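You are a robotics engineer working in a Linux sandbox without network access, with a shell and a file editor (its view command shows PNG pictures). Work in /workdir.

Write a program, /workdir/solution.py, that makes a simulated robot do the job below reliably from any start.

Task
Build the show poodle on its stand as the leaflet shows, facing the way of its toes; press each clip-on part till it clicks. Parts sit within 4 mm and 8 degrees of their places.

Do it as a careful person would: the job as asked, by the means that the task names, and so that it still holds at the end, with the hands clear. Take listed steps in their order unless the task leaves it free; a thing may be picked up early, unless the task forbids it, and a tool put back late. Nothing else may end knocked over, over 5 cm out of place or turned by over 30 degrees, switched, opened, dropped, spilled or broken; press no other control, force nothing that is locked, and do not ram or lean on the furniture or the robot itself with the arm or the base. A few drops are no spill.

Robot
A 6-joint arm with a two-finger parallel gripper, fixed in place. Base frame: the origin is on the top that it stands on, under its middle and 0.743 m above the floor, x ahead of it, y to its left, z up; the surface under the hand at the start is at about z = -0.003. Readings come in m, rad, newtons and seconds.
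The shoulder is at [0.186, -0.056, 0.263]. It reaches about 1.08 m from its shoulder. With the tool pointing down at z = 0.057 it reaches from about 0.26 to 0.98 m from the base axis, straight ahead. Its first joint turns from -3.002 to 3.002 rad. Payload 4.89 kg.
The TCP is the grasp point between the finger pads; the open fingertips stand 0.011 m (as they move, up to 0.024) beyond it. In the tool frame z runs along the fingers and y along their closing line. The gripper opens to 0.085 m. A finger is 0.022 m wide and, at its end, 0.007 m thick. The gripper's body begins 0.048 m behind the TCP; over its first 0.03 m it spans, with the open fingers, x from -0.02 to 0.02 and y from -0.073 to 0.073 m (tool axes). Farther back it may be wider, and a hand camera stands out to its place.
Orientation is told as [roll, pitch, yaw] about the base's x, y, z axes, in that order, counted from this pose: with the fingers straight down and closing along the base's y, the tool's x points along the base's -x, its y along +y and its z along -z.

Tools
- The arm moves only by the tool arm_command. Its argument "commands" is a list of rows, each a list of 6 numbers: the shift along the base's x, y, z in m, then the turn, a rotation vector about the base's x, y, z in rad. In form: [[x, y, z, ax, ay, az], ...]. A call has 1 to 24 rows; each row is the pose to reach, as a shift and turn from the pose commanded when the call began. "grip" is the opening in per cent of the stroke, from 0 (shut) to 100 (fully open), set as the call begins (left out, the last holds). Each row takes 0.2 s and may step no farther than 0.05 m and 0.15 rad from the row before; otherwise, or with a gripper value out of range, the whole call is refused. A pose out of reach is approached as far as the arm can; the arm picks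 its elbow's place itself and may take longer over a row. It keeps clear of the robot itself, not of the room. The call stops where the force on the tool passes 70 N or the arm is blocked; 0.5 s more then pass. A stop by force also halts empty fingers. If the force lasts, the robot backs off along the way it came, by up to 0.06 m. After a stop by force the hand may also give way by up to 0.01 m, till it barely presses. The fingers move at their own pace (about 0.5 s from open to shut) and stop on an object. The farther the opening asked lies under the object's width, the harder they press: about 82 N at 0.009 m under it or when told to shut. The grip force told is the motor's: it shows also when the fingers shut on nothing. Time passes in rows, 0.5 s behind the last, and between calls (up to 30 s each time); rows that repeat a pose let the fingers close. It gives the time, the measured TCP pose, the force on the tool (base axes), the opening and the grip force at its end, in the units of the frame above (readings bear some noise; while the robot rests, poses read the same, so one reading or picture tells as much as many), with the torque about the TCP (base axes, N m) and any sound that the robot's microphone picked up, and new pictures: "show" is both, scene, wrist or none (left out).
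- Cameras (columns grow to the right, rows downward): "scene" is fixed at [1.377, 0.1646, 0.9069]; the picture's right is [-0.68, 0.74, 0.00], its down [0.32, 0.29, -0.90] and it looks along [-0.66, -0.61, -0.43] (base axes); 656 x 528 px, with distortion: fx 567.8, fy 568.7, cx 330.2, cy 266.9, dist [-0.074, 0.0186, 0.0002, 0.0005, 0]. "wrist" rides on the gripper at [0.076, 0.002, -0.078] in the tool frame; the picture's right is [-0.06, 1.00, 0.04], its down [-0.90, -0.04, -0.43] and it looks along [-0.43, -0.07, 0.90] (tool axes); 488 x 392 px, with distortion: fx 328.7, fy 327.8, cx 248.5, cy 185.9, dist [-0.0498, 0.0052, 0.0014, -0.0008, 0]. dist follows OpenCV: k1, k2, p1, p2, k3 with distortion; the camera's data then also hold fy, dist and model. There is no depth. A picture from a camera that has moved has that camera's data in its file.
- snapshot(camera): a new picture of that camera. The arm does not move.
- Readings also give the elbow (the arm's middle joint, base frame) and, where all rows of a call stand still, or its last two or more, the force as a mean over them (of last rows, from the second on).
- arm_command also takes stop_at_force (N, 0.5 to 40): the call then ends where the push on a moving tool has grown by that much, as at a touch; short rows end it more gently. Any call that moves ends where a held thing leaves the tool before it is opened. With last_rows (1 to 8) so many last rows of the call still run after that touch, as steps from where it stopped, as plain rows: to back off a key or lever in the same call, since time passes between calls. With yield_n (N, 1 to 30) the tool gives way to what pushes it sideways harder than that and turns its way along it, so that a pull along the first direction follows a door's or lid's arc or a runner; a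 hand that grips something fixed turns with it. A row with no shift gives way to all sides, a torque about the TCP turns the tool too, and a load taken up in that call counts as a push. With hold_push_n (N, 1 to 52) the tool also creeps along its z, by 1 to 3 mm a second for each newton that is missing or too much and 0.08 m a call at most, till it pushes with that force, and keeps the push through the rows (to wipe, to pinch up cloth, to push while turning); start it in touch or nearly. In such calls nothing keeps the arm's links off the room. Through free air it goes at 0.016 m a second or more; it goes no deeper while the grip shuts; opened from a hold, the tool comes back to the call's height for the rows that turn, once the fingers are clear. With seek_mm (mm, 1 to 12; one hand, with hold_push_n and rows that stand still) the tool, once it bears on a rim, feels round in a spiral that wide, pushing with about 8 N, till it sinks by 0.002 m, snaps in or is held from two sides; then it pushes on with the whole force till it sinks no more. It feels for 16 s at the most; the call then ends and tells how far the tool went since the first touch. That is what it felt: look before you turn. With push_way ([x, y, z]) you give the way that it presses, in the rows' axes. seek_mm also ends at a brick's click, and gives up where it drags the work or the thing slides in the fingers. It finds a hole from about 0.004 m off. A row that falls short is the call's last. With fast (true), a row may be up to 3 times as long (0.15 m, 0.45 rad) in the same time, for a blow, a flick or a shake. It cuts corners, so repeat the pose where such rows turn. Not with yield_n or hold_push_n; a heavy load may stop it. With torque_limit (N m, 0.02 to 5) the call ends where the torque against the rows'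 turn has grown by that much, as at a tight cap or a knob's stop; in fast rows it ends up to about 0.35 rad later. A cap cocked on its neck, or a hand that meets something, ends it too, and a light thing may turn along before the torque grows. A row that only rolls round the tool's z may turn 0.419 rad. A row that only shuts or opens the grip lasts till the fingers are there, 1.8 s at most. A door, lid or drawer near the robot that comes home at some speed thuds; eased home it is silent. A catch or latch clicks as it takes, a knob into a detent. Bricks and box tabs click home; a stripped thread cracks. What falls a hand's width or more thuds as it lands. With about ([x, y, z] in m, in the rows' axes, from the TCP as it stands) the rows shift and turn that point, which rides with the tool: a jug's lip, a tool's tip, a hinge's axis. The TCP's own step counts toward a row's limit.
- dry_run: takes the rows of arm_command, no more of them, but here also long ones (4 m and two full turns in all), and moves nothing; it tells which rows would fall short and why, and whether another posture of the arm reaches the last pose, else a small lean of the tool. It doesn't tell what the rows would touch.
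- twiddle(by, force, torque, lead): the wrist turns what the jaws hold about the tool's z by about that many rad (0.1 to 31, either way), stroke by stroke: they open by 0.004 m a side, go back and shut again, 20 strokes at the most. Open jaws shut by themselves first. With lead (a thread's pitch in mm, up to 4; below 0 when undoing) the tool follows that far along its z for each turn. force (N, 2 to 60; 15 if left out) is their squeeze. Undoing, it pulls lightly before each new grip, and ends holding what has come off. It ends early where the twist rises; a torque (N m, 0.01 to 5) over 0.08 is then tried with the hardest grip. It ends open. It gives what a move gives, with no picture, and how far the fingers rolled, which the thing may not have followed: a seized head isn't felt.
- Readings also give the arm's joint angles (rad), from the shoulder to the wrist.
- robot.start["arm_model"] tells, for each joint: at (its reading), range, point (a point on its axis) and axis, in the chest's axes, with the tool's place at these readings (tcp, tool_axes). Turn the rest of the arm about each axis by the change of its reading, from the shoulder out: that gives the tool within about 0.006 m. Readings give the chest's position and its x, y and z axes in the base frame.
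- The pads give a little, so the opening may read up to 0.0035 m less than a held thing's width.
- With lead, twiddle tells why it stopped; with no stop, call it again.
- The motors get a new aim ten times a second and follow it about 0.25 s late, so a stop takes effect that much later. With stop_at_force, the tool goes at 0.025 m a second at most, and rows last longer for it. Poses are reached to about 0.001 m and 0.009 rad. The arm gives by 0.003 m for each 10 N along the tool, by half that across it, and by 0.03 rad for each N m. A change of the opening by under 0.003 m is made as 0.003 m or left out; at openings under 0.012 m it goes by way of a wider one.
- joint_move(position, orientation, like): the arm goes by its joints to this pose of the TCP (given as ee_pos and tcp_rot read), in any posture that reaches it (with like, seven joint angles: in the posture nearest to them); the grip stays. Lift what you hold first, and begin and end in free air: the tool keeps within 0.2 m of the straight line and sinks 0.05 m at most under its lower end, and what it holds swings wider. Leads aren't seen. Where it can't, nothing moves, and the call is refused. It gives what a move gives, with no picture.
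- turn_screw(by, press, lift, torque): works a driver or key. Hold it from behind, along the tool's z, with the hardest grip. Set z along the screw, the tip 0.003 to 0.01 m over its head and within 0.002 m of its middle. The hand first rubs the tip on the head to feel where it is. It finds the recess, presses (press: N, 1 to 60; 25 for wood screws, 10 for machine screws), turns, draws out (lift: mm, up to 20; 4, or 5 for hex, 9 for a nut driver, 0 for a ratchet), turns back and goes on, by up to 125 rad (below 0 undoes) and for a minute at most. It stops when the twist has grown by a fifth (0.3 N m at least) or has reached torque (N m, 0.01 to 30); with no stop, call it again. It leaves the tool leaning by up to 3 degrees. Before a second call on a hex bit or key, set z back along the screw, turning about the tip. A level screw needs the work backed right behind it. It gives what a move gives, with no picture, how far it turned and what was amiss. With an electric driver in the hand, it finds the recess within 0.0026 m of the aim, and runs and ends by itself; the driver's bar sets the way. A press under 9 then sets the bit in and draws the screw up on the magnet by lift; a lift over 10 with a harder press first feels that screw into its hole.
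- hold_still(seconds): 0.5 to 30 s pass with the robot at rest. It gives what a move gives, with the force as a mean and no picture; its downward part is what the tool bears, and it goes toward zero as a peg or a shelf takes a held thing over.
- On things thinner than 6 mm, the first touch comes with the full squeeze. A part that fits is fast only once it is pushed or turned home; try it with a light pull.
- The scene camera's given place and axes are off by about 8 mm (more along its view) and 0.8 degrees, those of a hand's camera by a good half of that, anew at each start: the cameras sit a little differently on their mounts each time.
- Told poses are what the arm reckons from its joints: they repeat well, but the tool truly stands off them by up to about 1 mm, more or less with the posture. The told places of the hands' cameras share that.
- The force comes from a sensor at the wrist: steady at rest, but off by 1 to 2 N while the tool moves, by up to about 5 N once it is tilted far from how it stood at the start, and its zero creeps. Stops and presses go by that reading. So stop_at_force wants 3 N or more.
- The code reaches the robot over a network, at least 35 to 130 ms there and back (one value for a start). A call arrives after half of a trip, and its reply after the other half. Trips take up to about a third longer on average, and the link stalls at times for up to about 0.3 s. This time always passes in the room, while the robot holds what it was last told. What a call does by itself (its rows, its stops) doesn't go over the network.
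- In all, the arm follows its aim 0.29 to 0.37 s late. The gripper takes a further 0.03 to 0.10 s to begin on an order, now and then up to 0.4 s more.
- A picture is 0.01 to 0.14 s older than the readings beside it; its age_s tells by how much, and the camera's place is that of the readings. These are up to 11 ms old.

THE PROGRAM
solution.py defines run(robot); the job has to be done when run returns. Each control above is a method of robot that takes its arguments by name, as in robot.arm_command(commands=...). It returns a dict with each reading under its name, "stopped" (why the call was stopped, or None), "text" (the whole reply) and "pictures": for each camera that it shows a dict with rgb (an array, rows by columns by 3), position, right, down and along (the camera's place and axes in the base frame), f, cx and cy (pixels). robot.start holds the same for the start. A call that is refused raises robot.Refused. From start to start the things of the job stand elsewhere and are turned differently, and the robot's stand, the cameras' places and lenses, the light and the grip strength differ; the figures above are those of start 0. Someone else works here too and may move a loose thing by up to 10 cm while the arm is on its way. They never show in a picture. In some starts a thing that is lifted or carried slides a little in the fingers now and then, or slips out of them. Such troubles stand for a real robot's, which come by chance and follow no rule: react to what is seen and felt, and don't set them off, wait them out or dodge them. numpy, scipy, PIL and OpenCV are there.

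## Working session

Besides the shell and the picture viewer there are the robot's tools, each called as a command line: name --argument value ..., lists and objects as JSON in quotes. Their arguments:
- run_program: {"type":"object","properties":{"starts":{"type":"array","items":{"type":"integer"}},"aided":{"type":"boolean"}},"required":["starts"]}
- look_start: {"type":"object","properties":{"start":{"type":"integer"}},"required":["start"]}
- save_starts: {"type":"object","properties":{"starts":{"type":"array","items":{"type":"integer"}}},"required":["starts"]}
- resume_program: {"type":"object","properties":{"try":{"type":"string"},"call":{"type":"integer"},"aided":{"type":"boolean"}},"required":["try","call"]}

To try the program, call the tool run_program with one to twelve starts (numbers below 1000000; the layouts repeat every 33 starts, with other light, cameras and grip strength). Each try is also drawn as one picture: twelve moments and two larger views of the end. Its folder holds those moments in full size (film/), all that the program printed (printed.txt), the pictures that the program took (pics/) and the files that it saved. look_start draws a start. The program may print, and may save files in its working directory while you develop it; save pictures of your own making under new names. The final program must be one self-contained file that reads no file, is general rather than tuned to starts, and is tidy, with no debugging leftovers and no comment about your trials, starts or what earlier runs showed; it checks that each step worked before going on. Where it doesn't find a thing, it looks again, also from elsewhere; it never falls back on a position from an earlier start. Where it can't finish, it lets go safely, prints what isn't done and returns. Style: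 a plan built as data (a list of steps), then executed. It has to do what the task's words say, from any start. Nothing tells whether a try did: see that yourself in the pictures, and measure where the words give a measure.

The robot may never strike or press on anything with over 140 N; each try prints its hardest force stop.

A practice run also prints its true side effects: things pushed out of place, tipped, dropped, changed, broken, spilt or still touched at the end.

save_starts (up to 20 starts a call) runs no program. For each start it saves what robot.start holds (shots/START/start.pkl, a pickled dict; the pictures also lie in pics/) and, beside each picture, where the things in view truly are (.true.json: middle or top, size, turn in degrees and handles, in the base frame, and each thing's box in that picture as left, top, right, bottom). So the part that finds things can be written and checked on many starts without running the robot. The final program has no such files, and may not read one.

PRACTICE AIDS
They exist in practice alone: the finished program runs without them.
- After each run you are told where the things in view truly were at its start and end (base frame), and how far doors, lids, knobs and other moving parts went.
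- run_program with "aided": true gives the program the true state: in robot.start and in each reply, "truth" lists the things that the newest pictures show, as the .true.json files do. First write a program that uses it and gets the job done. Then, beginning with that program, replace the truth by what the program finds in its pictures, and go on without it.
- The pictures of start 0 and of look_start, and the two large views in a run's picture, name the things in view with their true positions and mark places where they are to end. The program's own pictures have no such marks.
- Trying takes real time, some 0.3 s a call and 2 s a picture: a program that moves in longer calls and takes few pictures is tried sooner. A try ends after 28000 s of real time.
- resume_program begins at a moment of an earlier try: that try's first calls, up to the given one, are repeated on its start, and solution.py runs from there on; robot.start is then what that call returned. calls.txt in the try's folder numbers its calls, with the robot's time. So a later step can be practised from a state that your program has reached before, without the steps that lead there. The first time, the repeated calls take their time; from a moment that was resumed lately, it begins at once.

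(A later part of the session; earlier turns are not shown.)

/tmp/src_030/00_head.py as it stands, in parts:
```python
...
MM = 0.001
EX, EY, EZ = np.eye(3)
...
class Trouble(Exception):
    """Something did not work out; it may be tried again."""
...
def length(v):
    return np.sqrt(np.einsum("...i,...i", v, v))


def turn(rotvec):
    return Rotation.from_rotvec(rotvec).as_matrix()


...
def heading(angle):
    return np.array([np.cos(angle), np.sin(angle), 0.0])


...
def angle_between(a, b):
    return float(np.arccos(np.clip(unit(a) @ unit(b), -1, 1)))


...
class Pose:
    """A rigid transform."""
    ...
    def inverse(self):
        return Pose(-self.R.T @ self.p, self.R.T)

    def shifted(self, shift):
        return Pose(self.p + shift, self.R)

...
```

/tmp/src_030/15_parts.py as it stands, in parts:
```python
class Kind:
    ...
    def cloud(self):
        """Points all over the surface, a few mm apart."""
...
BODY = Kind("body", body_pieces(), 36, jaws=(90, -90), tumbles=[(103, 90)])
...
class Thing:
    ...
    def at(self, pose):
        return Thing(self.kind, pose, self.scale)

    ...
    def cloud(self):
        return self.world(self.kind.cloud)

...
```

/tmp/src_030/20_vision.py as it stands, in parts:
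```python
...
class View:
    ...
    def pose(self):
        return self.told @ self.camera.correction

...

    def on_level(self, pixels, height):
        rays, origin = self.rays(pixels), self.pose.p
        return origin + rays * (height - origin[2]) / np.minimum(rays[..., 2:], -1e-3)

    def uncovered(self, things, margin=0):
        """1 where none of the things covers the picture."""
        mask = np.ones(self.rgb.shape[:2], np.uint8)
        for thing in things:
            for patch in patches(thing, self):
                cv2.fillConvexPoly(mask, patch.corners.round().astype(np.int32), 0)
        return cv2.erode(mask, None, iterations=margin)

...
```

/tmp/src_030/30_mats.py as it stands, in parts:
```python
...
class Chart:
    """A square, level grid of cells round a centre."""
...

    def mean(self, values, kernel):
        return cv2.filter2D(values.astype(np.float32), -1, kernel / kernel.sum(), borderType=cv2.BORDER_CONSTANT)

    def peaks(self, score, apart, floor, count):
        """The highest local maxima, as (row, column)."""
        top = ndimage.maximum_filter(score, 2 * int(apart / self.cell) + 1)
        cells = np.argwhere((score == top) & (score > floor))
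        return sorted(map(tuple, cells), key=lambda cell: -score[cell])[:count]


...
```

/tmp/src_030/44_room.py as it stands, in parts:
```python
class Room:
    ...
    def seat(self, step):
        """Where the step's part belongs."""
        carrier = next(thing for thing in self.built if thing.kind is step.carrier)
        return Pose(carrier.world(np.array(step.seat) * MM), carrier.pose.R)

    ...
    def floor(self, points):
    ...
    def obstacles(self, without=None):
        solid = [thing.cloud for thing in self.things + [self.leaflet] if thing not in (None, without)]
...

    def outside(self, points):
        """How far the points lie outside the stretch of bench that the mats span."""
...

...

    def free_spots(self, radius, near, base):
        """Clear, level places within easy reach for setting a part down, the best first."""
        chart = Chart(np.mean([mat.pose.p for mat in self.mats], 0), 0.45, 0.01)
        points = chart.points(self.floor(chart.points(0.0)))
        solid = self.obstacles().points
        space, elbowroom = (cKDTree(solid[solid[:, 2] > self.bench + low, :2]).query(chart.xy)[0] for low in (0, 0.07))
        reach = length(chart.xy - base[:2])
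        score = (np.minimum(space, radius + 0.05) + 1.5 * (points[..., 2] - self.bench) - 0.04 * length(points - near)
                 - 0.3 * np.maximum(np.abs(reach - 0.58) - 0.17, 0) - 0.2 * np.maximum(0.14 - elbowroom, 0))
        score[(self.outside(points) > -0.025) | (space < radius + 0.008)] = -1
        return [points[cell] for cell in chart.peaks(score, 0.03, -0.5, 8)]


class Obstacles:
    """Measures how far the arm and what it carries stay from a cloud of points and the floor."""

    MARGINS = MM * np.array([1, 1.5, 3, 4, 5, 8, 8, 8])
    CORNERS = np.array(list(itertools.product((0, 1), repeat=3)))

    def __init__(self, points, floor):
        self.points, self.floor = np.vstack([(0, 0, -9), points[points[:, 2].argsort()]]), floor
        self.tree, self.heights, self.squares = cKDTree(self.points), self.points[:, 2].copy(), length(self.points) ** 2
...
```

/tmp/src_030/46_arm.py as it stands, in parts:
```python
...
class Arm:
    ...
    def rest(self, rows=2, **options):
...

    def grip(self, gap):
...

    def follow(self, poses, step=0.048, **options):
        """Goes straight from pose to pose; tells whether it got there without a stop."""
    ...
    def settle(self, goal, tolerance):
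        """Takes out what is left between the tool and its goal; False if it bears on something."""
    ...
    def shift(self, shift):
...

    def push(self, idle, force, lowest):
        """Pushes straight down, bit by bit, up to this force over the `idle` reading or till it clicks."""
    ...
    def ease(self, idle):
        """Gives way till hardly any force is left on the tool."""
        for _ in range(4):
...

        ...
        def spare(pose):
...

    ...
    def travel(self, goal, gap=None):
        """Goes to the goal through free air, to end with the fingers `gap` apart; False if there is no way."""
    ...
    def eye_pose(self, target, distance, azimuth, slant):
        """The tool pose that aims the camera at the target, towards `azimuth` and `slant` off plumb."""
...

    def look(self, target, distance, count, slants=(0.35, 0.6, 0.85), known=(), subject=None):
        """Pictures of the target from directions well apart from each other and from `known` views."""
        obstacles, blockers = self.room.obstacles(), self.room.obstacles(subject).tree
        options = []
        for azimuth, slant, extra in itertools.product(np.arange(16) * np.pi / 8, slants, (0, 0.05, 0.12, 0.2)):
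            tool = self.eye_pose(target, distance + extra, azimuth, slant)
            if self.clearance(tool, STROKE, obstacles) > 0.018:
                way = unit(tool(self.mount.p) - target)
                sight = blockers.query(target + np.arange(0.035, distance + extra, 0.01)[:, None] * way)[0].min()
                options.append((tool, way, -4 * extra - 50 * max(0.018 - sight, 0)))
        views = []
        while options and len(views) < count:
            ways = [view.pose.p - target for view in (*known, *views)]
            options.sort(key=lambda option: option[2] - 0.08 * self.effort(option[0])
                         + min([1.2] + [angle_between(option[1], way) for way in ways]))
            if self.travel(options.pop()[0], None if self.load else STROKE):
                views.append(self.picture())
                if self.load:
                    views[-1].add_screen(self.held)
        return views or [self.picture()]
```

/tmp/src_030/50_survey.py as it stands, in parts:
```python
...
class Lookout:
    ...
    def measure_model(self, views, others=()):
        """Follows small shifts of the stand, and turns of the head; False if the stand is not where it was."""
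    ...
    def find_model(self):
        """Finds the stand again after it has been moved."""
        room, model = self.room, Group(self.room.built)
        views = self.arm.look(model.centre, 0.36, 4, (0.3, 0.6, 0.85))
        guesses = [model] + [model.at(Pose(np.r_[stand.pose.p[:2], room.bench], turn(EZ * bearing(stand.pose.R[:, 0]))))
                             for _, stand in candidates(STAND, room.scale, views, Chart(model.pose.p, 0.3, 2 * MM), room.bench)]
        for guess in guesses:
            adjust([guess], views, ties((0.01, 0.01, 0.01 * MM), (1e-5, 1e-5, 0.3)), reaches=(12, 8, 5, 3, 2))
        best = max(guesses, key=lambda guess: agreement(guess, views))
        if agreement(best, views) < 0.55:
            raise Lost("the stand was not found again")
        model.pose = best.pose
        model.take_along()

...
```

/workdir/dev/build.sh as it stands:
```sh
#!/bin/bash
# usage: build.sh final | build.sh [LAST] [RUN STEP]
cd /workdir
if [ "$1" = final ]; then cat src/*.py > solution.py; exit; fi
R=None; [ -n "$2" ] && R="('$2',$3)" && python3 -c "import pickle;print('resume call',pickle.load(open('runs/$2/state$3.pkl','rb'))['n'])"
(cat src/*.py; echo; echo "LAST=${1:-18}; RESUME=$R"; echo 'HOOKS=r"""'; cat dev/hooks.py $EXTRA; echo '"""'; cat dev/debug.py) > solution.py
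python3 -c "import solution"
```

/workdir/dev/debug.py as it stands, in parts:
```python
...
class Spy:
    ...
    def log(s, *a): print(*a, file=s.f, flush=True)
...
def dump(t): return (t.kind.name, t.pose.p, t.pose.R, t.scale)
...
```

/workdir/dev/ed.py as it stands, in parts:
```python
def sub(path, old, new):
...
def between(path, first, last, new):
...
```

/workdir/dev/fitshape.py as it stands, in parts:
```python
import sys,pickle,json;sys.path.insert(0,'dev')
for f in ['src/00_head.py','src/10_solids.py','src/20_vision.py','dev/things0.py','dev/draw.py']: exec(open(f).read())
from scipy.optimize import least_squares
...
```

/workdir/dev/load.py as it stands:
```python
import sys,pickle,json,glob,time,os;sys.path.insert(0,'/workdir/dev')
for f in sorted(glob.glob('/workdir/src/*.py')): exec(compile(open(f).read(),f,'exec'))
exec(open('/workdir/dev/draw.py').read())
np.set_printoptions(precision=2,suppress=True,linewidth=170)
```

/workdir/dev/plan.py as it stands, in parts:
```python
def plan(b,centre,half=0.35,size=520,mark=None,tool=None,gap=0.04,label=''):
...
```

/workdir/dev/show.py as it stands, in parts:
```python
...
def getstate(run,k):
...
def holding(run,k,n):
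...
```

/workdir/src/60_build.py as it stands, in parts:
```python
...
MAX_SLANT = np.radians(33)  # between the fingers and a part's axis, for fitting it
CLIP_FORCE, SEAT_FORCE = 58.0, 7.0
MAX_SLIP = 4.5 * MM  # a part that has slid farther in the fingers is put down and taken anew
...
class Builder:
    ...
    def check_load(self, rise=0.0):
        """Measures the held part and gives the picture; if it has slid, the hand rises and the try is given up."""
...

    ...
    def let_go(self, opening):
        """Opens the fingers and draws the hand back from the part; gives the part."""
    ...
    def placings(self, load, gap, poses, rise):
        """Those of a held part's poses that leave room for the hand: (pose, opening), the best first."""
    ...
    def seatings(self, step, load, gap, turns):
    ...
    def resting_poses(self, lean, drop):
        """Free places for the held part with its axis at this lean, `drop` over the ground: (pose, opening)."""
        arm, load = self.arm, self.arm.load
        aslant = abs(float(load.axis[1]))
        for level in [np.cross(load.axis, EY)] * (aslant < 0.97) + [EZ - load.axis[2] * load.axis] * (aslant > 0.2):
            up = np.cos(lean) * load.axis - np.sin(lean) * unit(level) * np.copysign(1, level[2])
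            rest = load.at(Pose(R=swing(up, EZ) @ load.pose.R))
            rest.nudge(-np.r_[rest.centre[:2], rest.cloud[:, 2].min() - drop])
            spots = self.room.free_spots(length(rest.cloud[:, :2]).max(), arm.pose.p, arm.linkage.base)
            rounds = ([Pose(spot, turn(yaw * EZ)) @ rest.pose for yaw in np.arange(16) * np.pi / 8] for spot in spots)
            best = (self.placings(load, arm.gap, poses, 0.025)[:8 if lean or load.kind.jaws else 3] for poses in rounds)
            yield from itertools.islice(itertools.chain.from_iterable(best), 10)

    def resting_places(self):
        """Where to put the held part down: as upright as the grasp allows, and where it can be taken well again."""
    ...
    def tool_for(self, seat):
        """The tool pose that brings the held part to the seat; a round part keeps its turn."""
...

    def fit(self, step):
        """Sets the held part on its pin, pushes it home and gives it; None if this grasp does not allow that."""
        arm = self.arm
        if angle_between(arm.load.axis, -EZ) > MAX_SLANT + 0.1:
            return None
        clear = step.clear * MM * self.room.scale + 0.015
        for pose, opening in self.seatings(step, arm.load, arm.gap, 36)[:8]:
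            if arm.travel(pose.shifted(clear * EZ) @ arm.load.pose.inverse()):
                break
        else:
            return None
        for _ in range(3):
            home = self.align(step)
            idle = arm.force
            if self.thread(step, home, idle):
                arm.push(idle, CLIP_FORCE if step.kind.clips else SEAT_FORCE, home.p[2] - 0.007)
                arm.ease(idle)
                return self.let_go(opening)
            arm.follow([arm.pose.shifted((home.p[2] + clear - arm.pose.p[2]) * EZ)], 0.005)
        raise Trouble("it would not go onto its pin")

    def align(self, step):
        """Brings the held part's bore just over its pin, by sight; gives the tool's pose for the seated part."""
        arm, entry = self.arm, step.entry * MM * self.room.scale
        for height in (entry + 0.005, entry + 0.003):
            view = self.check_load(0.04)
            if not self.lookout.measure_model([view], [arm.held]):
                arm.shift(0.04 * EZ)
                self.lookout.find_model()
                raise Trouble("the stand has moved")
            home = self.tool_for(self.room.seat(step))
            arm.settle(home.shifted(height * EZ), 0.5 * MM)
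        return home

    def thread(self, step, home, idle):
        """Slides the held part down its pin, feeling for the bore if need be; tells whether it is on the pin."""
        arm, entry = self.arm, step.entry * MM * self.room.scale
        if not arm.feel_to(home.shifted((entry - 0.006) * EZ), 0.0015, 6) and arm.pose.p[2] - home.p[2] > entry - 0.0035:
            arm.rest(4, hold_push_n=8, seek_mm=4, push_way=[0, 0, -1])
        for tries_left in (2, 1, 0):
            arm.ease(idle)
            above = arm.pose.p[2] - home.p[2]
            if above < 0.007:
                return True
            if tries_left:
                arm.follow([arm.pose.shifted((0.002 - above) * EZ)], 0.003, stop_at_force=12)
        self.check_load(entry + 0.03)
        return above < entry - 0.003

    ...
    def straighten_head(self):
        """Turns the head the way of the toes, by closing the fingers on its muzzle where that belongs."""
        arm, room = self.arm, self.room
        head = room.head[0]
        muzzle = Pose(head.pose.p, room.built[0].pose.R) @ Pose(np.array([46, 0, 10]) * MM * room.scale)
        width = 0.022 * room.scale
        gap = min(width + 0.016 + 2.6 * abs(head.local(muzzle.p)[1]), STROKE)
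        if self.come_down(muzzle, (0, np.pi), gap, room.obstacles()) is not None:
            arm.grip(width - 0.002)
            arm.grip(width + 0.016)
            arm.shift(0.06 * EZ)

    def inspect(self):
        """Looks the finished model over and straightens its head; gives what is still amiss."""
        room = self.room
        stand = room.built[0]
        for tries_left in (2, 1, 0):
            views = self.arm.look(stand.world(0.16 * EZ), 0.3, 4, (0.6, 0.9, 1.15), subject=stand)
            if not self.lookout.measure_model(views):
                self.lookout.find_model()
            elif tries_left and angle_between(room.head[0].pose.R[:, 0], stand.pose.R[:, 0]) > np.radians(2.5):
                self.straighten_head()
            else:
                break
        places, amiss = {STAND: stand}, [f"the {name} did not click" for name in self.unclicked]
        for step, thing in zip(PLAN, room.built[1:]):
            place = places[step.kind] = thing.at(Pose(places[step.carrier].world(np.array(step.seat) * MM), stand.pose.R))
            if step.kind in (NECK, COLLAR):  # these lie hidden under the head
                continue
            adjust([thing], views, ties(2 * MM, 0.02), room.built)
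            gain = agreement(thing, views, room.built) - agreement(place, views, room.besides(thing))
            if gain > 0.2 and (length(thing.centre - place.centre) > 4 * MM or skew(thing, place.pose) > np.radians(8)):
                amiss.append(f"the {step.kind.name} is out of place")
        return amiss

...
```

```bash
cd /workdir && python3 - <<'E'
exec(open('/workdir/dev/ed.py').read())
between('src/44_room.py','    def free_spots(self','class Obstacles','''    def free_places(self, thing, near, base):
        """For a thing that rests at the origin: its poses at each clear spot within easy reach, the best spot first."""
        chart = Chart(np.mean([mat.pose.p for mat in self.mats], 0), 0.45, 0.01)
        points, solid, shape = chart.points(self.floor(chart.points(0.0))), self.obstacles().points, thing.cloud
        low, tall = (cKDTree(solid[solid[:, 2] > self.bench + height, :2]) for height in (0, 0.07))
        space, elbowroom, reach = low.query(chart.xy)[0], tall.query(chart.xy)[0], length(chart.xy - base[:2])
        score = (np.minimum(space, length(shape[:, :2]).max() + 0.05) + 1.5 * (points[..., 2] - self.bench)
                 - 0.3 * np.maximum(np.abs(reach - 0.58) - 0.17, 0) - 0.2 * np.maximum(0.14 - elbowroom, 0)
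                 - 0.04 * length(points - near))
        score[(self.outside(points) > -0.025) | (space < 0.018)] = -1
        for cell in chart.peaks(score, 0.03, -0.5, 16):
            places = [Pose(points[cell], turn(yaw * EZ)) for yaw in np.arange(16) * np.pi / 8]
            yield [place @ thing.pose for place in places
                   if self.outside(place(shape)).max() < 0 and low.query(place(shape[::3])[:, :2])[0].min() > 0.008]


''')
sub('src/60_build.py','''            spots = self.room.free_spots(length(rest.cloud[:, :2]).max(), arm.pose.p, arm.linkage.base)
            rounds = ([Pose(spot, turn(yaw * EZ)) @ rest.pose for yaw in np.arange(16) * np.pi / 8] for spot in spots)
            best = (self.placings(load, arm.gap, poses, 0.025)[:8 if lean or load.kind.jaws else 3] for poses in rounds)
''','''            spots = itertools.islice(filter(None, self.room.free_places(rest, arm.pose.p, arm.linkage.base)), 8)
            best = (self.placings(load, arm.gap, poses, 0.025)[:8 if lean or load.kind.jaws else 3] for poses in spots)
''')
between('src/60_build.py','    def fit(self, step):','    def thread(self','''    def fit(self, step):
        """Sets the held part on its pin, pushes it home and gives it; None if this grasp does not allow that."""
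        arm, clear = self.arm, step.clear * MM * self.room.scale + 0.015
        opening = self.hover(step, clear) if angle_between(arm.load.axis, -EZ) < MAX_SLANT + 0.1 else None
        if opening is None:
            return None
        for _ in range(3):
            home = self.align(step)
            idle = arm.force
            if self.thread(step, home, idle):
                arm.push(idle, CLIP_FORCE if step.kind.clips else SEAT_FORCE, home.p[2] - 0.007)
                arm.ease(idle)
                return self.let_go(opening)
            arm.follow([arm.pose.shifted((home.p[2] + clear - arm.pose.p[2]) * EZ)], 0.005)
            self.sight()
        raise Trouble("it would not go onto its pin")

    def hover(self, step, height):
        """Brings the held part to this height over its seat; gives the opening to let go with, or None."""
        arm = self.arm
        for looked in (False, True):
            opening = next((opening for pose, opening in self.seatings(step, arm.load, arm.gap, 36)[:8]
                            if arm.travel(pose.shifted(height * EZ) @ arm.load.pose.inverse())), None)
            if opening is None or self.sight() or looked:
                break
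            arm.shift(0.04 * EZ)
            self.lookout.find_model()
        return opening

    def sight(self):
        """Measures the held part and the model in one picture; False if the model is hidden or has been moved."""
        view = self.check_load(0.04)
        return self.lookout.measure_model([view], [self.arm.held])

    def align(self, step):
        """Brings the held part's bore just over its pin, by sight; gives the tool's pose for the seated part."""
        arm, entry = self.arm, step.entry * MM * self.room.scale
        arm.settle(self.tool_for(self.room.seat(step)).shifted((entry + 0.005) * EZ), 0.5 * MM)
        self.sight()
        home = self.tool_for(self.room.seat(step))
        arm.settle(home.shifted((entry + 0.003) * EZ), 0.5 * MM)
        return home

''')
sub('src/46_arm.py','''            tool = self.eye_pose(target, distance + extra, azimuth, slant)
''','''            past_load = 0.42 * distance * heading(azimuth + np.pi / 2) if self.load else 0
            tool = self.eye_pose(target + past_load, distance + extra, azimuth, slant)
''')
sub('src/50_survey.py','"""Finds the stand again after it has been moved."""','"""Finds the stand again where it may have been moved."""')
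sub('src/60_build.py','CLIP_FORCE, SEAT_FORCE = 58.0, 7.0','CLIP_FORCE, SEAT_FORCE = 61.0, 7.0')
sub('src/60_build.py','arm.grip(width - 0.002)','arm.grip(width - 0.005)')
sub('src/60_build.py','np.radians(2.5):','np.radians(4):')
between('src/20_vision.py','    def on_level(','    def uncovered(','')
E
grep -n "free_spots" -r src dev | head
cat > /tmp/rp.py <<'E'
__name__='x'; exec(open('/workdir/dev/show.py').read())
K=int(sys.argv[1])
for d in sorted(glob.glob('/workdir/runs/0[23][19]_start*'))[int(sys.argv[2])::2]:
    run=d.split('/')[-1]
    if run<'029' or not os.path.exists(f'{d}/state{K}.pkl'): continue
    n0=pickle.load(open(f'{d}/state{K}.pkl','rb'))['n']
    for n in [n0]+([602] if run=='031_start30' and K==8 else []):
        b=holding(run,K,n); t0=time.time(); P=list(itertools.islice(b.resting_places(),3))
        print(run,n,'%.1fs'%(time.time()-t0),[( (p.p*1e3).round().tolist(), round(np.degrees(angle_between(p.R[:,2],EZ)))) for p,o in P],flush=True)
E
(python3 /tmp/rp.py 8 0 > /tmp/h0.txt 2>&1 & python3 /tmp/rp.py 8 1 > /tmp/h1.txt 2>&1; wait; cat /tmp/h0.txt /tmp/h1.txt | cut -c1-200)
```

```text
029_start10 679 4.0s [([432.0, -568.0, -9.0], 0), ([432.0, -569.0, -9.0], 0), ([431.0, -569.0, -9.0], 0)]
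029_start12 634 1.7s [([318.0, -813.0, 1.0], 0), ([316.0, -811.0, 1.0], 0), ([328.0, -823.0, 17.0], 15)]
029_start15 534 4.2s [([556.0, -488.0, 14.0], 15), ([484.0, -711.0, 37.0], 28), ([478.0, -718.0, 47.0], 40)]
029_start17 489 1.7s [([272.0, -803.0, 4.0], 0), ([271.0, -803.0, 4.0], 0), ([271.0, -802.0, 4.0], 0)]
029_start19 552 1.4s [([417.0, -794.0, 1.0], 0), ([417.0, -793.0, 1.0], 0), ([417.0, -792.0, 1.0], 0)]
029_start22 488 11.7s [([563.0, -387.0, 38.0], 52), ([563.0, -387.0, 42.0], 52), ([563.0, -387.0, 50.0], 52)]
031_start2 501 6.7s [([672.0, -305.0, 56.0], 65), ([661.0, -198.0, 70.0], 75), ([687.0, -311.0, 70.0], 75)]
031_start24 543 4.4s [([477.0, 153.0, 48.0], 52), ([470.0, 153.0, 57.0], 65), ([467.0, 153.0, 67.0], 75)]
031_start26 602 2.2s [([614.0, -576.0, 16.0], 15), ([617.0, -592.0, 16.0], 15), ([614.0, -596.0, 16.0], 15)]
031_start3 628 1.7s [([577.0, -710.0, 4.0], 0), ([577.0, -709.0, 4.0], 0), ([577.0, -709.0, 4.0], 0)]
031_start32 585 18.5s []
031_start6 544 7.1s [([563.0, -644.0, 41.0], 40), ([445.0, -67.0, 70.0], 75), ([443.0, -68.0, 78.0], 85)]
029_start11 610 5.7s [([400.0, -168.0, 55.0], 52), ([398.0, -162.0, 68.0], 65), ([396.0, -159.0, 78.0], 75)]
029_start14 644 2.0s [([432.0, -777.0, 1.0], 0), ([432.0, -777.0, 1.0], 0), ([432.0, -778.0, 1.0], 0)]
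029_start16 556 7.7s [([840.0, -266.0, 43.0], 40), ([843.0, -273.0, 53.0], 52), ([648.0, 208.0, 65.0], 75)]
029_start18 566 3.0s [([595.0, 7.0, 31.0], 28), ([755.0, -575.0, 31.0], 28), ([599.0, -3.0, 42.0], 40)]
029_start21 510 1.6s [([498.0, -541.0, -8.0], 0), ([497.0, -543.0, -8.0], 0), ([338.0, -853.0, 1.0], 0)]
029_start23 647 4.1s [([516.0, -656.0, 39.0], 28), ([506.0, -660.0, 50.0], 40), ([508.0, -678.0, 60.0], 52)]
031_start20 645 2.0s [([281.0, -839.0, 6.0], 0), ([282.0, -838.0, 6.0], 0), ([291.0, -828.0, 23.0], 15)]
031_start25 593 1.4s [([607.0, -724.0, 4.0], 0), ([608.0, -709.0, 22.0], 15), ([614.0, -710.0, 22.0], 15)]
031_start27 630 1.6s [([854.0, -160.0, -1.0], 0), ([854.0, -160.0, -1.0], 0), ([854.0, -159.0, -1.0], 0)]
031_start30 538 1.6s [([815.0, -329.0, 3.0], 0), ([815.0, -329.0, 3.0], 0), ([814.0, -330.0, 3.0], 0)]
031_start30 602 23.7s [([847.0, -288.0, 40.0], 75), ([848.0, -287.0, 41.0], 85), ([790.0, -336.0, 124.0], 150)]
031_start4 588 10.2s [([639.0, -585.0, 87.0], 85), ([639.0, -585.0, 91.0], 85), ([639.0, -585.0, 99.0], 85)]
031_start7 609 3.0s [([586.0, -784.0, 20.0], 15), ([587.0, -778.0, 20.0], 15), ([598.0, -789.0, 34.0], 28)]
```

```bash
cd /workdir && cat dev/plan.py | head -30; python3 dev/plan.py 031_start32 8 031_start4 8 029_start22 8 031_start2 8 2>&1 | tail -3; ls -t /tmp/*.png | head -3
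```

```text
def plan(b,centre,half=0.35,size=520,mark=None,tool=None,gap=0.04,label=''):
    im=np.full((size,size,3),245,np.uint8); k=size/2/half
    f=lambda p:(int(size/2+(p[0]-centre[0])*k),int(size/2-(p[1]-centre[1])*k))
    for p in b.room.obstacles(mark).points[1:]:
        h=np.clip(p[2]/0.3,0,1); cv2.circle(im,f(p),1,(int(200*(1-h)),int(170*(1-h)),int(60+190*h)),-1)
    if mark:
        for p in mark.cloud: cv2.circle(im,f(p),1,(0,160,0),-1)
        cv2.circle(im,f(mark.pose.p),3,(0,0,0),-1)
    B=b.arm.linkage.base; cv2.circle(im,f(B),int(.075*k),(0,0,0),2); cv2.circle(im,f(B),int(.154*k),(150,150,150),1)
    if tool is not None:
        for a,c,r in b.arm.linkage.chain(b.arm.linkage.joints(tool,0))[1]:
            cv2.line(im,f(a),f(c),(255,0,0),2); cv2.circle(im,f(a),int(r*k),(255,120,0),1); cv2.circle(im,f(c),int(r*k),(255,120,0),1)
        for box in hand_boxes(gap):
            for s in (1,-1):
                P=tool(box[Obstacles.CORNERS,np.arange(3)]*[1,s,1]); cv2.polylines(im,[cv2.convexHull(np.array([f(p) for p in P]))],True,(160,0,160),1)
    cv2.putText(im,label,(3,14),0,.5,(0,0,0)); return im
/tmp/c.png
/tmp/b.png
/tmp/a.png
```

```bash
cd /workdir && python3 - <<'E'
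__name__='x'; exec(open('/workdir/dev/show.py').read()); exec(open('/workdir/dev/plan.py').read())
ims=[]
for r in ('031_start32','031_start4','029_start22','031_start2'):
    b=getstate(r,8); ims.append(plan(b,b.room.built[0].centre,0.55,600,[t for t in b.room.loose if t.kind is BODY][0],label=r))
cv2.imwrite('/tmp/a.png',np.vstack([np.hstack(ims[:2]),np.hstack(ims[2:])]))
E
```

```text
(no output)
```

View /tmp/a.png

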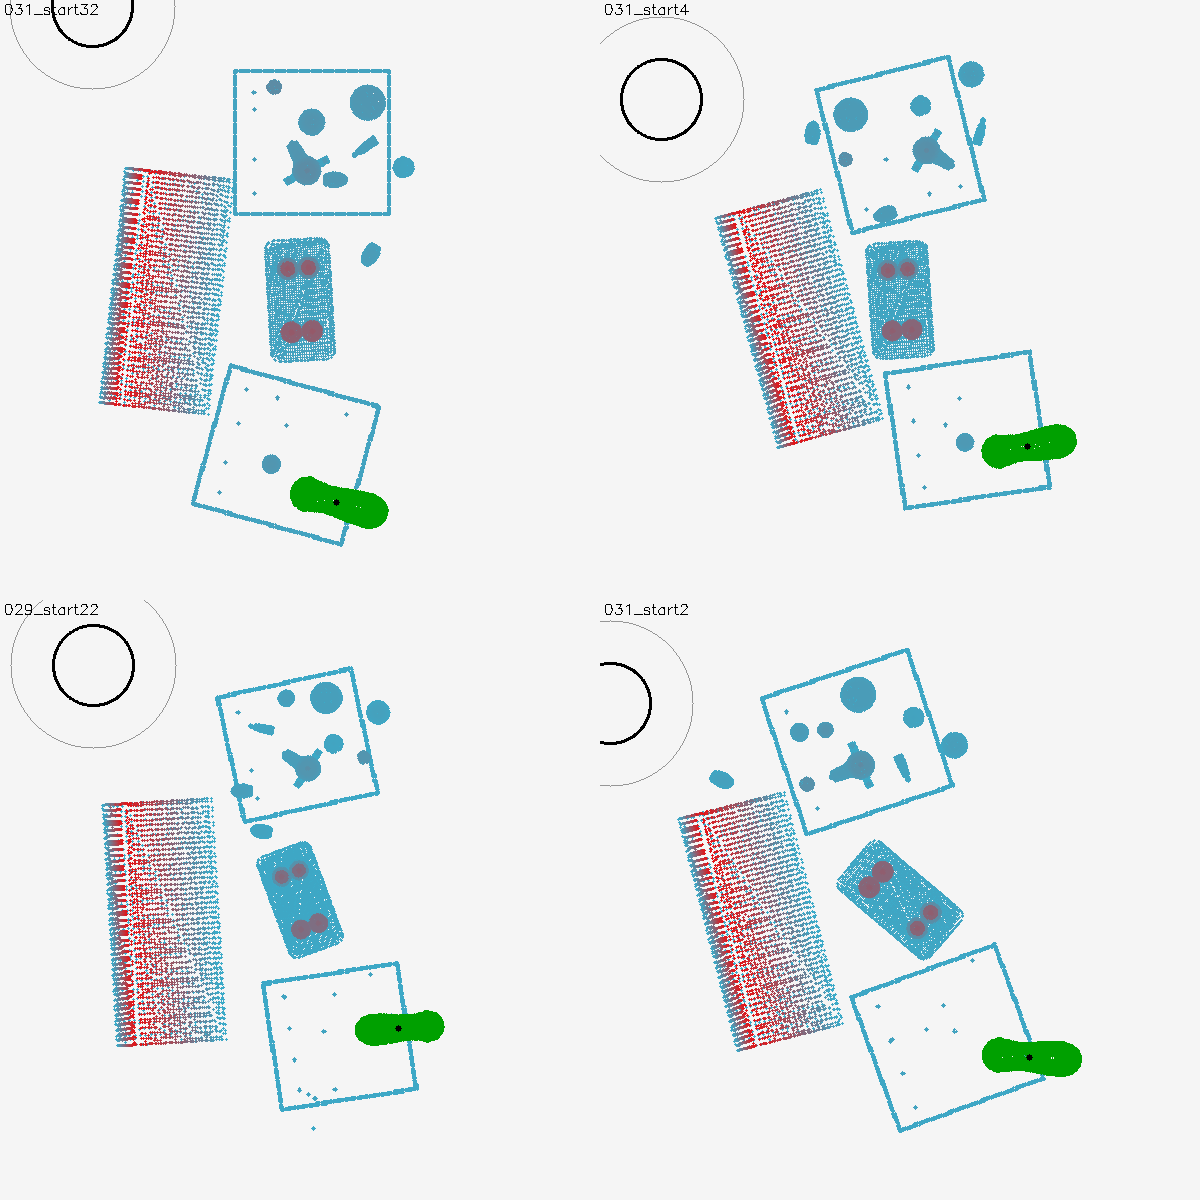

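```bash
cd /workdir && python3 - <<'E'
exec(open('/workdir/dev/ed.py').read())
between('src/44_room.py','    def free_places(self','class Obstacles','''    def free_places(self, thing, near, base):
        """For a thing that rests at the origin: its poses at each clear spot within easy reach, the best spot first."""
        chart = Chart(np.mean([mat.pose.p for mat in self.mats], 0), 0.48, 5 * MM)
        points, solid = chart.points(self.floor(chart.points(0.0))), self.obstacles().points
        space, elbowroom = (cKDTree(solid[solid[:, 2] > self.bench + low, :2]).query(chart.xy, distance_upper_bound=0.14)[0]
                            for low in (0, 0.07))
        outside, reach = self.outside(points), length(chart.xy - base[:2])
        space = np.where(outside < 0.04, np.minimum(space, 0.05), 0)
        turned = [thing.at(Pose(R=turn(yaw * EZ)) @ thing.pose) for yaw in np.arange(16) * np.pi / 8]
        spares = np.array([cv2.erode(space, chart.shadow(one)) for one in turned])
        score = ((spares.mean(0) + spares.max(0)) / 2 + 1.5 * (points[..., 2] - self.bench) - 0.04 * length(points - near)
                 - 0.3 * np.maximum(np.abs(reach - 0.58) - 0.17, 0) - 0.2 * np.maximum(0.14 - elbowroom, 0))
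        score[(outside > -0.025) | (spares.max(0) < 0.008)] = -1
        return [[one.pose.shifted(points[cell]) for one, spare in zip(turned, spares) if spare[cell] >= 0.008]
                for cell in chart.peaks(score, 0.03, -0.5, 8)]


''')
sub('src/30_mats.py','''    def mean(self, values, kernel):''','''    def shadow(self, thing):
        """The cells round the origin that a thing covers."""
        cells = np.round(thing.cloud[:, :2] / self.cell).astype(int)
        half = np.abs(cells).max()
        mask = np.zeros((2 * half + 1,) * 2, np.uint8)
        mask[cells[:, 1] + half, cells[:, 0] + half] = 1
        return mask

    def mean(self, values, kernel):''')
sub('src/60_build.py','''itertools.islice(filter(None, self.room.free_places(rest, arm.pose.p, arm.linkage.base)), 8)''','''self.room.free_places(rest, arm.pose.p, arm.linkage.base)''')
E
(python3 /tmp/rp.py 8 0 > /tmp/h0.txt 2>&1 & python3 /tmp/rp.py 8 1 > /tmp/h1.txt 2>&1; wait; cat /tmp/h0.txt /tmp/h1.txt | cut -c1-200)
```

```text
029_start10 679 3.7s [([427.0, -573.0, -9.0], 0), ([427.0, -574.0, -9.0], 0), ([426.0, -574.0, -9.0], 0)]
029_start12 634 1.8s [([473.0, -547.0, -8.0], 0), ([472.0, -546.0, -8.0], 0), ([472.0, -546.0, -8.0], 0)]
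029_start15 534 1.7s [([562.0, -486.0, -0.0], 0), ([562.0, -486.0, -0.0], 0), ([562.0, -486.0, -0.0], 0)]
029_start17 489 1.9s [([288.0, -778.0, 4.0], 0), ([286.0, -777.0, 4.0], 0), ([286.0, -777.0, 4.0], 0)]
029_start19 552 1.7s [([502.0, -542.0, -7.0], 0), ([502.0, -542.0, -7.0], 0), ([502.0, -542.0, -7.0], 0)]
029_start22 488 1.7s [([569.0, -374.0, -10.0], 0), ([569.0, -373.0, -10.0], 0), ([568.0, -373.0, -10.0], 0)]
031_start2 501 1.8s [([690.0, -271.0, -9.0], 0), ([690.0, -271.0, -9.0], 0), ([691.0, -272.0, -9.0], 0)]
031_start24 543 1.8s [([774.0, -98.0, -9.0], 0), ([774.0, -98.0, -9.0], 0), ([774.0, -96.0, -9.0], 0)]
031_start26 602 1.9s [([610.0, -561.0, -2.0], 0), ([608.0, -602.0, -2.0], 0), ([608.0, -601.0, -2.0], 0)]
031_start3 628 1.7s [([637.0, -430.0, -5.0], 0), ([637.0, -429.0, -5.0], 0), ([637.0, -428.0, -5.0], 0)]
031_start32 585 2.0s [([564.0, -596.0, -1.0], 0), ([564.0, -596.0, -1.0], 0), ([563.0, -596.0, -1.0], 0)]
031_start6 544 1.9s [([678.0, -360.0, -8.0], 0), ([677.0, -360.0, -8.0], 0), ([677.0, -360.0, -8.0], 0)]
029_start11 610 3.0s [([359.0, -695.0, 3.0], 0), ([357.0, -695.0, 3.0], 0), ([438.0, -749.0, 3.0], 0)]
029_start14 644 2.1s [([457.0, -622.0, -8.0], 0), ([459.0, -622.0, -8.0], 0), ([432.0, -777.0, 1.0], 0)]
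029_start16 556 1.8s [([791.0, -216.0, 1.0], 0), ([816.0, -151.0, 1.0], 0), ([817.0, -152.0, 1.0], 0)]
029_start18 566 1.8s [([701.0, -268.0, -9.0], 0), ([701.0, -269.0, -9.0], 0), ([701.0, -268.0, -9.0], 0)]
029_start21 510 1.7s [([488.0, -548.0, -8.0], 0), ([488.0, -547.0, -8.0], 0), ([488.0, -547.0, -8.0], 0)]
029_start23 647 1.7s [([560.0, -445.0, -0.0], 0), ([560.0, -445.0, -0.0], 0), ([559.0, -445.0, -0.0], 0)]
031_start20 645 2.0s [([397.0, -555.0, -3.0], 0), ([396.0, -555.0, -3.0], 0), ([396.0, -555.0, -3.0], 0)]
031_start25 593 2.1s [([642.0, -409.0, -4.0], 0), ([641.0, -409.0, -4.0], 0), ([641.0, -409.0, -4.0], 0)]
031_start27 630 2.2s [([784.0, 105.0, -10.0], 0), ([784.0, 105.0, -10.0], 0), ([785.0, 104.0, -10.0], 0)]
031_start30 538 1.6s [([795.0, -304.0, 3.0], 0), ([795.0, -304.0, 3.0], 0), ([795.0, -304.0, 3.0], 0)]
031_start30 602 70.2s [([654.0, -249.0, 30.0], 65), ([657.0, -256.0, 32.0], 75), ([637.0, -251.0, 33.0], 85)]
031_start4 588 2.0s [([660.0, -335.0, -4.0], 0), ([660.0, -335.0, -4.0], 0), ([659.0, -334.0, -4.0], 0)]
031_start7 609 2.2s [([592.0, -533.0, -6.0], 0), ([593.0, -533.0, -6.0], 0), ([592.0, -534.0, -6.0], 0)]
```

```bash
cd /workdir && tail -22 dev/debug.py | cut -c1-260; sed -n 585,596p runs/031_start30/calls.txt | cut -c1-150; ls dev
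```

```text
    Lookout.survey = (lambda self, w: load_state(B[0], s)) if s else (lambda self, w: _sv(self, [x.kind for x in all_steps]))
    def pre(self, step):
        k = all_steps.index(step); save_state(self, k); L(f'STEP {k} {step.kind.name} call {spy.n} t {spy.t:.0f} cpu {time.process_time():.0f}')
    wrap(Builder, 'carry_out', pre)
    _co = Builder.carry_out
    Builder.carry_out = lambda self, step: _co(self, step) if first <= PLAN.index(step) < LAST else None
    if s: Builder.make_room = lambda self, steps: None
    if LAST < 18: Builder.inspect = lambda self: ['cut short']
    wrap(Builder, 'inspect', lambda self: (save_state(self, 18), L(f'STEP 18 inspect call {spy.n}')), lambda self, c, r: [L('   f', t.kind.name, self.room.built[0].local(t.pose.p) * 1e3, 'tilt %.1f' % tilt(t), terr(t)) for t in self.room.built])
    def bark(*a): raise KeyboardInterrupt('cpu watchdog')
    try:
        import signal; signal.signal(signal.SIGVTALRM, bark); signal.setitimer(signal.ITIMER_VIRTUAL, 1100)
    except Exception as e: L('no watchdog', e)
    try:
        real_run(spy)
    except BaseException:
        L(traceback.format_exc()); print(traceback.format_exc()[-500:])
    finally:
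        try: save_state(B[0], 'end')
        except Exception: L(traceback.format_exc())
        L(f'END call {spy.n} t {spy.t:.0f} cpu {time.process_time():.0f}')
        pickle.dump((spy.pics, FITS), open('log.pkl', 'wb'))
585 957.9 s snapshot
586 958.0 s dry_run
587 963.0 s arm_command
588 964.8 s arm_command
589 964.9 s snapshot
590 966.7 s dry_run
591 971.5 s arm_command
592 971.6 s snapshot
593 976.3 s dry_run
594 977.9 s arm_command
595 980.9 s arm_command
596 981.0 s snapshot
allgrasp.py
brief.py
build.sh
cramped.py
debug.py
digest.sh
draw.py
ed.py
exp_survey.py
fitshape.py
geo.py
hard.py
hooks.py
lib0.py
load.py
mont.py
moves.py
plan.py
show.py
slips.py
t_find.py
things0.py
tr.py
```

```bash
cd /workdir && cat > dev/mkstate.py <<'E'
# usage: mkstate.py RUN STEP CALL NAME : state of STEP with the reading and loose things at CALL (a measure), saved as runs/NAME/stateSTEP.pkl
import pickle,sys,os
run,k,n,name=sys.argv[1],int(sys.argv[2]),int(sys.argv[3]),sys.argv[4]
s=pickle.load(open(f'runs/{run}/state{k}.pkl','rb')); pics,fits=pickle.load(open(f'runs/{run}/log.pkl','rb'))
f=[f for f in fits if f[0]==n and f[1]=='measure'][0]
s['loose']=f[3][len(s['built']):]+[f[2]]; s['n']=n; s['reading']=[p for p in pics if p['n']==n][0]['reading']
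os.makedirs(f'runs/{name}',exist_ok=True); pickle.dump(s,open(f'runs/{name}/state{k}.pkl','wb'))
E
python3 dev/mkstate.py 031_start30 8 592 x30 && dev/build.sh 9 x30 8
```

```text
resume call 592
```

resume_program --try "031_start30" --call 592 --aided true

```text
start 30: the program ran to its end; ended at 1999 s after 535 calls; force stops 0; side effects: none; picture: runs/033_start30/film.png
truly, at the start (base frame, m): poodle stand middle [0.633, -0.057, 0.032], turned -123.0 degrees; ankle cuff middle [0.959, -0.393, 0.008], turned 130.0 degrees; ankle cuff middle [0.895, -0.368, 0.015], turned -113.0 degrees; ankle cuff middle [0.869, -0.467, 0.008], turned 77.0 degrees; ankle cuff middle [0.738, -0.304, 0.015], turned -43.0 degrees; poodle body middle [0.879, -0.253, 0.056], turned -51.0 degrees; poodle neck middle [0.434, 0.169, 0.022], turned 66.0 degrees; mane ring middle [0.501, 0.206, 0.012], turned -134.0 degrees; model collar middle [0.6, 0.187, 0.0], turned 21.0 degrees; foreleg middle [0.771, -0.373, 0.012], turned -34.0 degrees; foreleg middle [0.639, -0.432, 0.004], turned 15.0 degrees; hind leg middle [0.823, -0.44, 0.037], turned 56.0 degrees; hind leg middle [0.689, -0.451, 0.008], turned 44.0 degrees; poodle head middle [0.479, 0.052, 0.026], turned 18.0 degrees; poodle ear middle [0.336, -0.023, 0.006], turned 158.0 degrees; poodle ear middle [0.408, 0.112, 0.013], turned -3.0 degrees
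truly, at the end (base frame, m): poodle stand middle [0.632, -0.056, 0.032], turned -122.0 degrees; ankle cuff middle [0.619, -0.109, 0.038], turned -102.0 degrees; ankle cuff middle [0.59, -0.091, 0.038], turned 175.0 degrees; ankle cuff middle [0.645, -0.004, 0.038], turned 70.0 degrees; ankle cuff middle [0.673, -0.022, 0.038], turned -39.0 degrees; poodle body middle [0.587, -0.198, 0.018], turned -132.0 degrees; poodle neck middle [0.434, 0.169, 0.022], turned 66.0 degrees; mane ring middle [0.501, 0.206, 0.012], turned -134.0 degrees; model collar middle [0.6, 0.187, 0.0], turned 21.0 degrees; foreleg middle [0.619, -0.109, 0.086], turned 72.0 degrees; foreleg middle [0.59, -0.091, 0.086], turned 139.0 degrees; hind leg middle [0.674, -0.022, 0.086], turned 18.0 degrees; hind leg middle [0.645, -0.004, 0.086], turned 125.0 degrees; poodle head middle [0.479, 0.052, 0.026], turned 18.0 degrees; poodle ear middle [0.336, -0.023, 0.006], turned 158.0 degrees; poodle ear middle [0.408, 0.112, 0.013], turned -3.0 degrees
Not done: body: the fingers did not get hold of it; still to be fitted: body, neck, mane ring, collar, head, ear, ear, topknot, tail, pompom
```

```bash
cd /workdir && grep -v "^  #" runs/033_start30/trace.txt | cut -c1-150 | head -120; ls runs | tail -5; grep -v "^  #" runs/028*/trace.txt | cut -c1-150 | head -30
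```

```text
STEP 8 body call 593 t 0 cpu 1
 measure body [ 557.6 -150.4   15.4] moved [ 0.5 -0.3  0.1] tilt 102 err [0.6 0.6 0.4] truetilt 103 like 0.65 views 3
 grasp w43.8 o60.9 m-14.9 tilt17 slant113 2
  gap 42.1/96 True
 load d [-0.5  0.3  5.8] base d [0.2 2.7 0.9] rot [ 5.8 -0.2  0.7] slant 119.1 agree 0.51 err [-0.3  2.  -5.6] truetilt 103
 TROUBLE it slid in the fingers
 set_down
 load d [-0.8  0.2 -1.5] base d [-0.2 -0.2 -0.6] rot [-1.  -0.5  0.4] slant 118.0 agree 0.57 err [-2.   3.7 -1.9] truetilt 59
 let_go
 measure body [ 591.2 -201.1   15.4] moved [-23.9  18.7 -35.8] tilt 103 err [0.2 0.9 0.4] truetilt 103 like 0.75 views 3
 grasp w43.3 o60.4 m-12.7 tilt0 slant103 2
  gap 38.7/58 True
 load d [-0.1 -0.2  0.9] base d [-0.3  0.2  2.5] rot [ 1.7  1.  -0. ] slant 101.3 agree 0.72 err [-0.   0.2 -0.7] truetilt 102
 fit
 set_down
 load d [ 0.4 -0.6  1.4] base d [-0.3 -0.4  2.7] rot [1.4 1.  0.5] slant 99.9 agree 0.62 err [-1.3  1.4 -1.4] truetilt 53
 let_go
 measure body [ 587.8 -193.7   15.6] moved [-27.2  26.4 -32.4] tilt 103 err [-0.2  0.3  0.6] truetilt 103 like 0.72 views 3
 grasp w43.0 o60.4 m-11.0 tilt11 slant92 2
  gap 37.7/48 True
 load d [-0.3  1.1  1.5] base d [-0.4  1.1  2.1] rot [-0.7  1.1 -0.1] slant 91.1 agree 0.46 err [-0.2  0.7 -1.9] truetilt 103
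 fit
 set_down
 load d [-0.5 -0.1 -1. ] base d [-0.3 -0.1 -0. ] rot [-1.1 -0.4  0.2] slant 90.0 agree 0.53 err [-0.2  1.3  0.4] truetilt 53
 let_go
 measure body [ 591.6 -203.    15.4] moved [-23.5  16.5 -33.6] tilt 103 err [-0.4 -0.   0.4] truetilt 103 like 0.71 views 3
 TROUBLE it has moved
 measure body [ 591.6 -203.    15.4] moved [0. 0. 0.] tilt 103 err [-0.4 -0.   0.4] truetilt 103 GONE
 SEARCH body [ 591.6 -203.    15.4] 1
 measure body [ 592.2 -202.6   15.3] moved [0. 0. 0.] tilt 103 err [0.2 0.4 0.3] truetilt 103 GONE
 SEARCH body [ 592.2 -202.6   15.3] 1
 measure body [ 592.  -203.2   15.3] moved [ 0.5  0.  -0.2] tilt 104 err [-0.  -0.2  0.3] truetilt 103 like 0.62 views 3
 TROUBLE it has moved
 measure body [ 592.  -203.2   15.3] moved [0. 0. 0.] tilt 104 err [-0.  -0.2  0.3] truetilt 103 GONE
 SEARCH body [ 592.  -203.2   15.3] 1
 measure body [ 591.7 -202.6   15.7] moved [0. 0. 0.] tilt 102 err [-0.3  0.4  0.7] truetilt 103 GONE
 SEARCH body [ 591.7 -202.6   15.7] 1
 SEARCH body [ 493.8 -230.6   -5.6] 15
 measure body [ 591.5 -202.6   15.1] moved [0.4 0.7 0.1] tilt 103 err [-0.5  0.4  0.1] truetilt 103 like 0.70 views 3
 grasp w43.0 o60.4 m-12.3 tilt11 slant92 2
  gap 38.0/58 True
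 load d [-0.4  1.   0.6] base d [-0.6  1.   1.1] rot [-0.5  0.1 -0.2] slant 91.1 agree 0.43 err [-0.3  1.4 -1.2] truetilt 103
 fit
 set_down
 load d [-0.1  0.1  0.1] base d [0.1 0.1 1.2] rot [-1.2  0.5  0.1] slant 90.0 agree 0.50 err [-0.5  1.6  0. ] truetilt 52
 let_go
 measure body [ 585.7 -190.8   15.8] moved [-30.1  29.5 -32.2] tilt 102 err [0.7 0.2 0.8] truetilt 103 like 0.73 views 3
 grasp w43.0 o60.4 m-11.4 tilt11 slant92 2
  gap 37.7/48 True
 load d [-0.1  1.   1.2] base d [-0.4  1.   1.6] rot [-0.4  1.  -0.3] slant 91.4 agree 0.47 err [-0.5  1.1 -1.4] truetilt 103
 fit
 set_down
 load d [-0.5  0.1 -1.4] base d [-0.4  0.1 -0.8] rot [-0.7 -0.9  0.1] slant 90.7 agree 0.52 err [-0.4  1.8 -0. ] truetilt 53
 let_go
 measure body [ 597.7 -197.7   15.8] moved [-17.9  21.2 -34.3] tilt 102 err [0.7 0.3 0.8] truetilt 103 like 0.69 views 3
 TROUBLE it has moved
 measure body [ 597.1 -197.7   15.4] moved [-0.6 -0.  -0.4] tilt 103 err [0.1 0.3 0.4] truetilt 103 like 0.61 views 3
 grasp w43.0 o60.4 m-11.1 tilt11 slant92 2
  gap 37.7/48 True
 load d [-0.3  1.2  0.8] base d [-0.3  1.1  2. ] rot [-1.3  0.9 -0. ] slant 90.7 agree 0.46 err [-0.8  0.7 -1.8] truetilt 103
 fit
 set_down
 load d [-0.7  0.  -0.9] base d [-0.5  0.  -0.4] rot [-0.5 -1.   0.2] slant 90.2 agree 0.52 err [ 0.3  1.8 -0.2] truetilt 53
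 let_go
 measure body [ 586.7 -203.8   15.1] moved [-28.5  16.5 -35.1] tilt 103 err [-0.3  0.2  0.1] truetilt 103 like 0.71 views 3
 grasp w43.3 o60.4 m-12.8 tilt0 slant103 2
  gap 38.7/58 True
 load d [ 0.  -0.7  1.8] base d [-0.7 -0.2  4.3] rot [2.7 1.6 0.5] slant 100.1 agree 0.71 err [-0.7 -0.3 -2.2] truetilt 102
 fit
 set_down
 load d [ 0.2 -0.2  0.4] base d [-0.4 -0.1  1.2] rot [0.9 0.4 0.5] slant 99.2 agree 0.62 err [-2.   1.6 -1.4] truetilt 54
 let_go
 measure body [ 591.8 -199.5   15.3] moved [-23.9  20.1 -32.9] tilt 103 err [-0.2  0.5  0.3] truetilt 103 like 0.72 views 3
 grasp w43.0 o60.4 m-11.2 tilt11 slant92 2
  gap 37.7/48 True
 load d [-0.6  1.1  0.9] base d [-0.4  1.1  1.5] rot [-0.7  1.   0.2] slant 90.6 agree 0.45 err [-0.7  1.3 -1.9] truetilt 103
 fit
 set_down
 load d [-0.6 -0.1 -0.7] base d [-0.5 -0.1  0.4] rot [-1.1 -0.1  0.1] slant 89.5 agree 0.51 err [-0.4  1.2 -0.1] truetilt 52
 let_go
 measure body [ 589.4 -199.9   15.4] moved [-26.2  20.1 -33.2] tilt 103 err [-0.6  0.1  0.4] truetilt 103 like 0.71 views 3
 grasp w43.0 o60.4 m-12.1 tilt11 slant92 2
  gap 37.7/57 True
 load d [-0.6  0.9  0.7] base d [-0.8  0.9  1.8] rot [-1.2  0.5 -0.1] slant 90.8 agree 0.44 err [-0.5  0.8 -1.4] truetilt 103
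 fit
 set_down
 load d [-0.8  0.  -0.4] base d [-0.7  0.   0.4] rot [-0.9  0.1  0.2] slant 89.8 agree 0.49 err [-0.3  1.2 -0.6] truetilt 52
 let_go
 measure body [ 589.9 -203.2   17.9] moved [-24.9  16.4 -30.3] tilt 97 err [-0.1  0.8 -0.1] truetilt 97 like 0.66 views 3
 grasp w43.2 o60.4 m-11.9 tilt0 slant97 2
  gap 37.2/48 False
 TROUBLE the fingers did not get hold of it
 measure body [ 589.8 -203.4   17.8] moved [0. 0. 0.] tilt 97 err [ 0.8  0.6 -0.2] truetilt 97 GONE
 SEARCH body [ 589.8 -203.4   17.8] 1
 measure body [ 589.2 -203.2   18.2] moved [-0.1  0.  -0.1] tilt 97 err [0.2 0.8 0.2] truetilt 97 like 0.68 views 3
 grasp w43.2 o60.4 m-12.3 tilt0 slant97 2
  gap 37.7/48 True
 load d [-0.3  0.7  0.8] base d [-0.4  0.7  1.2] rot [-0.4  0.1 -0.1] slant 97.0 agree 0.44 err [-0.7  1.2 -0.8] truetilt 97
 fit
 set_down
 load d [-0.9  0.4 -0.7] base d [-0.7  0.3 -0. ] rot [-0.7 -0.3  0.2] slant 96.3 agree 0.51 err [0.2 1.3 0.4] truetilt 52
 let_go
 measure body [ 588.5 -200.7   17.9] moved [-26.9  19.1 -31.4] tilt 97 err [ 0.5  0.3 -0.1] truetilt 97 like 0.72 views 3
 grasp w43.2 o60.4 m-11.7 tilt0 slant97 2
  gap 37.7/48 True
 load d [-0.4  0.7  2. ] base d [-0.9  0.8  2.9] rot [1.  1.  0.4] slant 96.5 agree 0.71 err [ 0.2 -0.7 -1.8] truetilt 97
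 fit
 TROUBLE body: the fingers did not get hold of it
 set_down
 load d [ 0.3 -0.1 -0.2] base d [ 0.2 -0.1 -0.3] rot [-0.2 -0.1  0.1] slant 96.7 agree 0.64 err [-0.6  0.2 -2.4] truetilt 53
 let_go
END call 1127 t 1999 cpu 216
031_start6
031_start7
033_start30
x1
x30
STEP 12 head call 924 t 0 cpu 1
 SEARCH head [ 438.4 -648.8   -4.9] 15
 measure head [ 501.5 -128.4   16.6] moved [ 0.1  0.2 -0.2] tilt 134 err [ 0.5 -0.4 -0.4] truetilt 134 like 0.99 views 2
 grasp w47.4 o63.7 m-13.2 tilt39 slant97 2
  gap 46.7/19 True
 load d [-0.3  0.6  0.5] base d [-0.4  0.6  0.5] rot [-0.3 -0.2 -0.4] slant 97.5 agree 0.88 err [ 1.5  0.6 -0.4] truetilt 134
 fit
 set_down
 load d [-0.2  0.1  0.1] base d [-0.3  0.1  0.1] rot [-0.   0.1 -0. ] slant 97.4 agree 0.94 err [-1.3 -0.4 -0.6] truetilt 40
 let_go
 measure head [ 660.5 -282.8   22.1] moved [ 0.5 11.8 -5.5] tilt 1 err [-0.5 -0.8  1.1] truetilt 0 like 0.93 views 2
 grasp w46.2 o62.3 m2.9 tilt12 slant13 0
  gap 45.4/19 True
 load d [-0.  -0.1  0.8] base d [-0.1  0.   0.7] rot [-0.3 -0.2  0.1] slant 13.0 agree 0.86 err [-1.3 -0.6  0.6] truetilt 0
 fit
 load d [-0.   0.   0.1] base d [-0.4  0.  -0.2] rot [ 0.  -1.  -0.1] slant 14.0 agree 0.87 err [-0.5  0.6  0.7] truetilt 1
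 model d [-0.5 -0.5  0. ] yaw 0.02 agree 0.70 True err [-0.2 -0.1  2.1] truetilt 0
 home [ 491.6 -312.5  255.7]
 load d [-0.1  0.2  0.4] base d [-0.2  0.3  0.3] rot [-0.1 -0.4 -0. ] slant 14.5 agree 0.88 err [0.2 1.4 0. ] truetilt 2
 model d [0.2 0.1 0. ] yaw 0.11 agree 0.76 True err [-0.  -0.   2.1] truetilt 0
 home [ 491.4 -312.3  255.9]
 thread
 let_go
 model d [-0.3 -0.2  0. ] yaw -0.43 agree 0.84 True err [-0.3 -0.2  2.1] truetilt 0
 seated head d [0.4 0.7 0.7] rot [ 0.5 -0.   0.5] err [-0.6  1.2  1.1] truetilt 1 
STEP 18 inspect call 1052
   f stand [0. 0. 0.] tilt 0.0 err [-0.3 -0.2  2.1] truetilt 0
   f ankle cuff [-55.   18.   32.5] tilt 0.0 err [ 0.3 -0.9  0.1] truetilt 0
   f ankle cuff [-55.  -18.   32.5] tilt 0.0 err [-0.4 -0.4  0.1] truetilt 0
   f ankle cuff [55.  18.  32.5] tilt 0.0 err [-0.2 -0.1  0.1] truetilt 0
```

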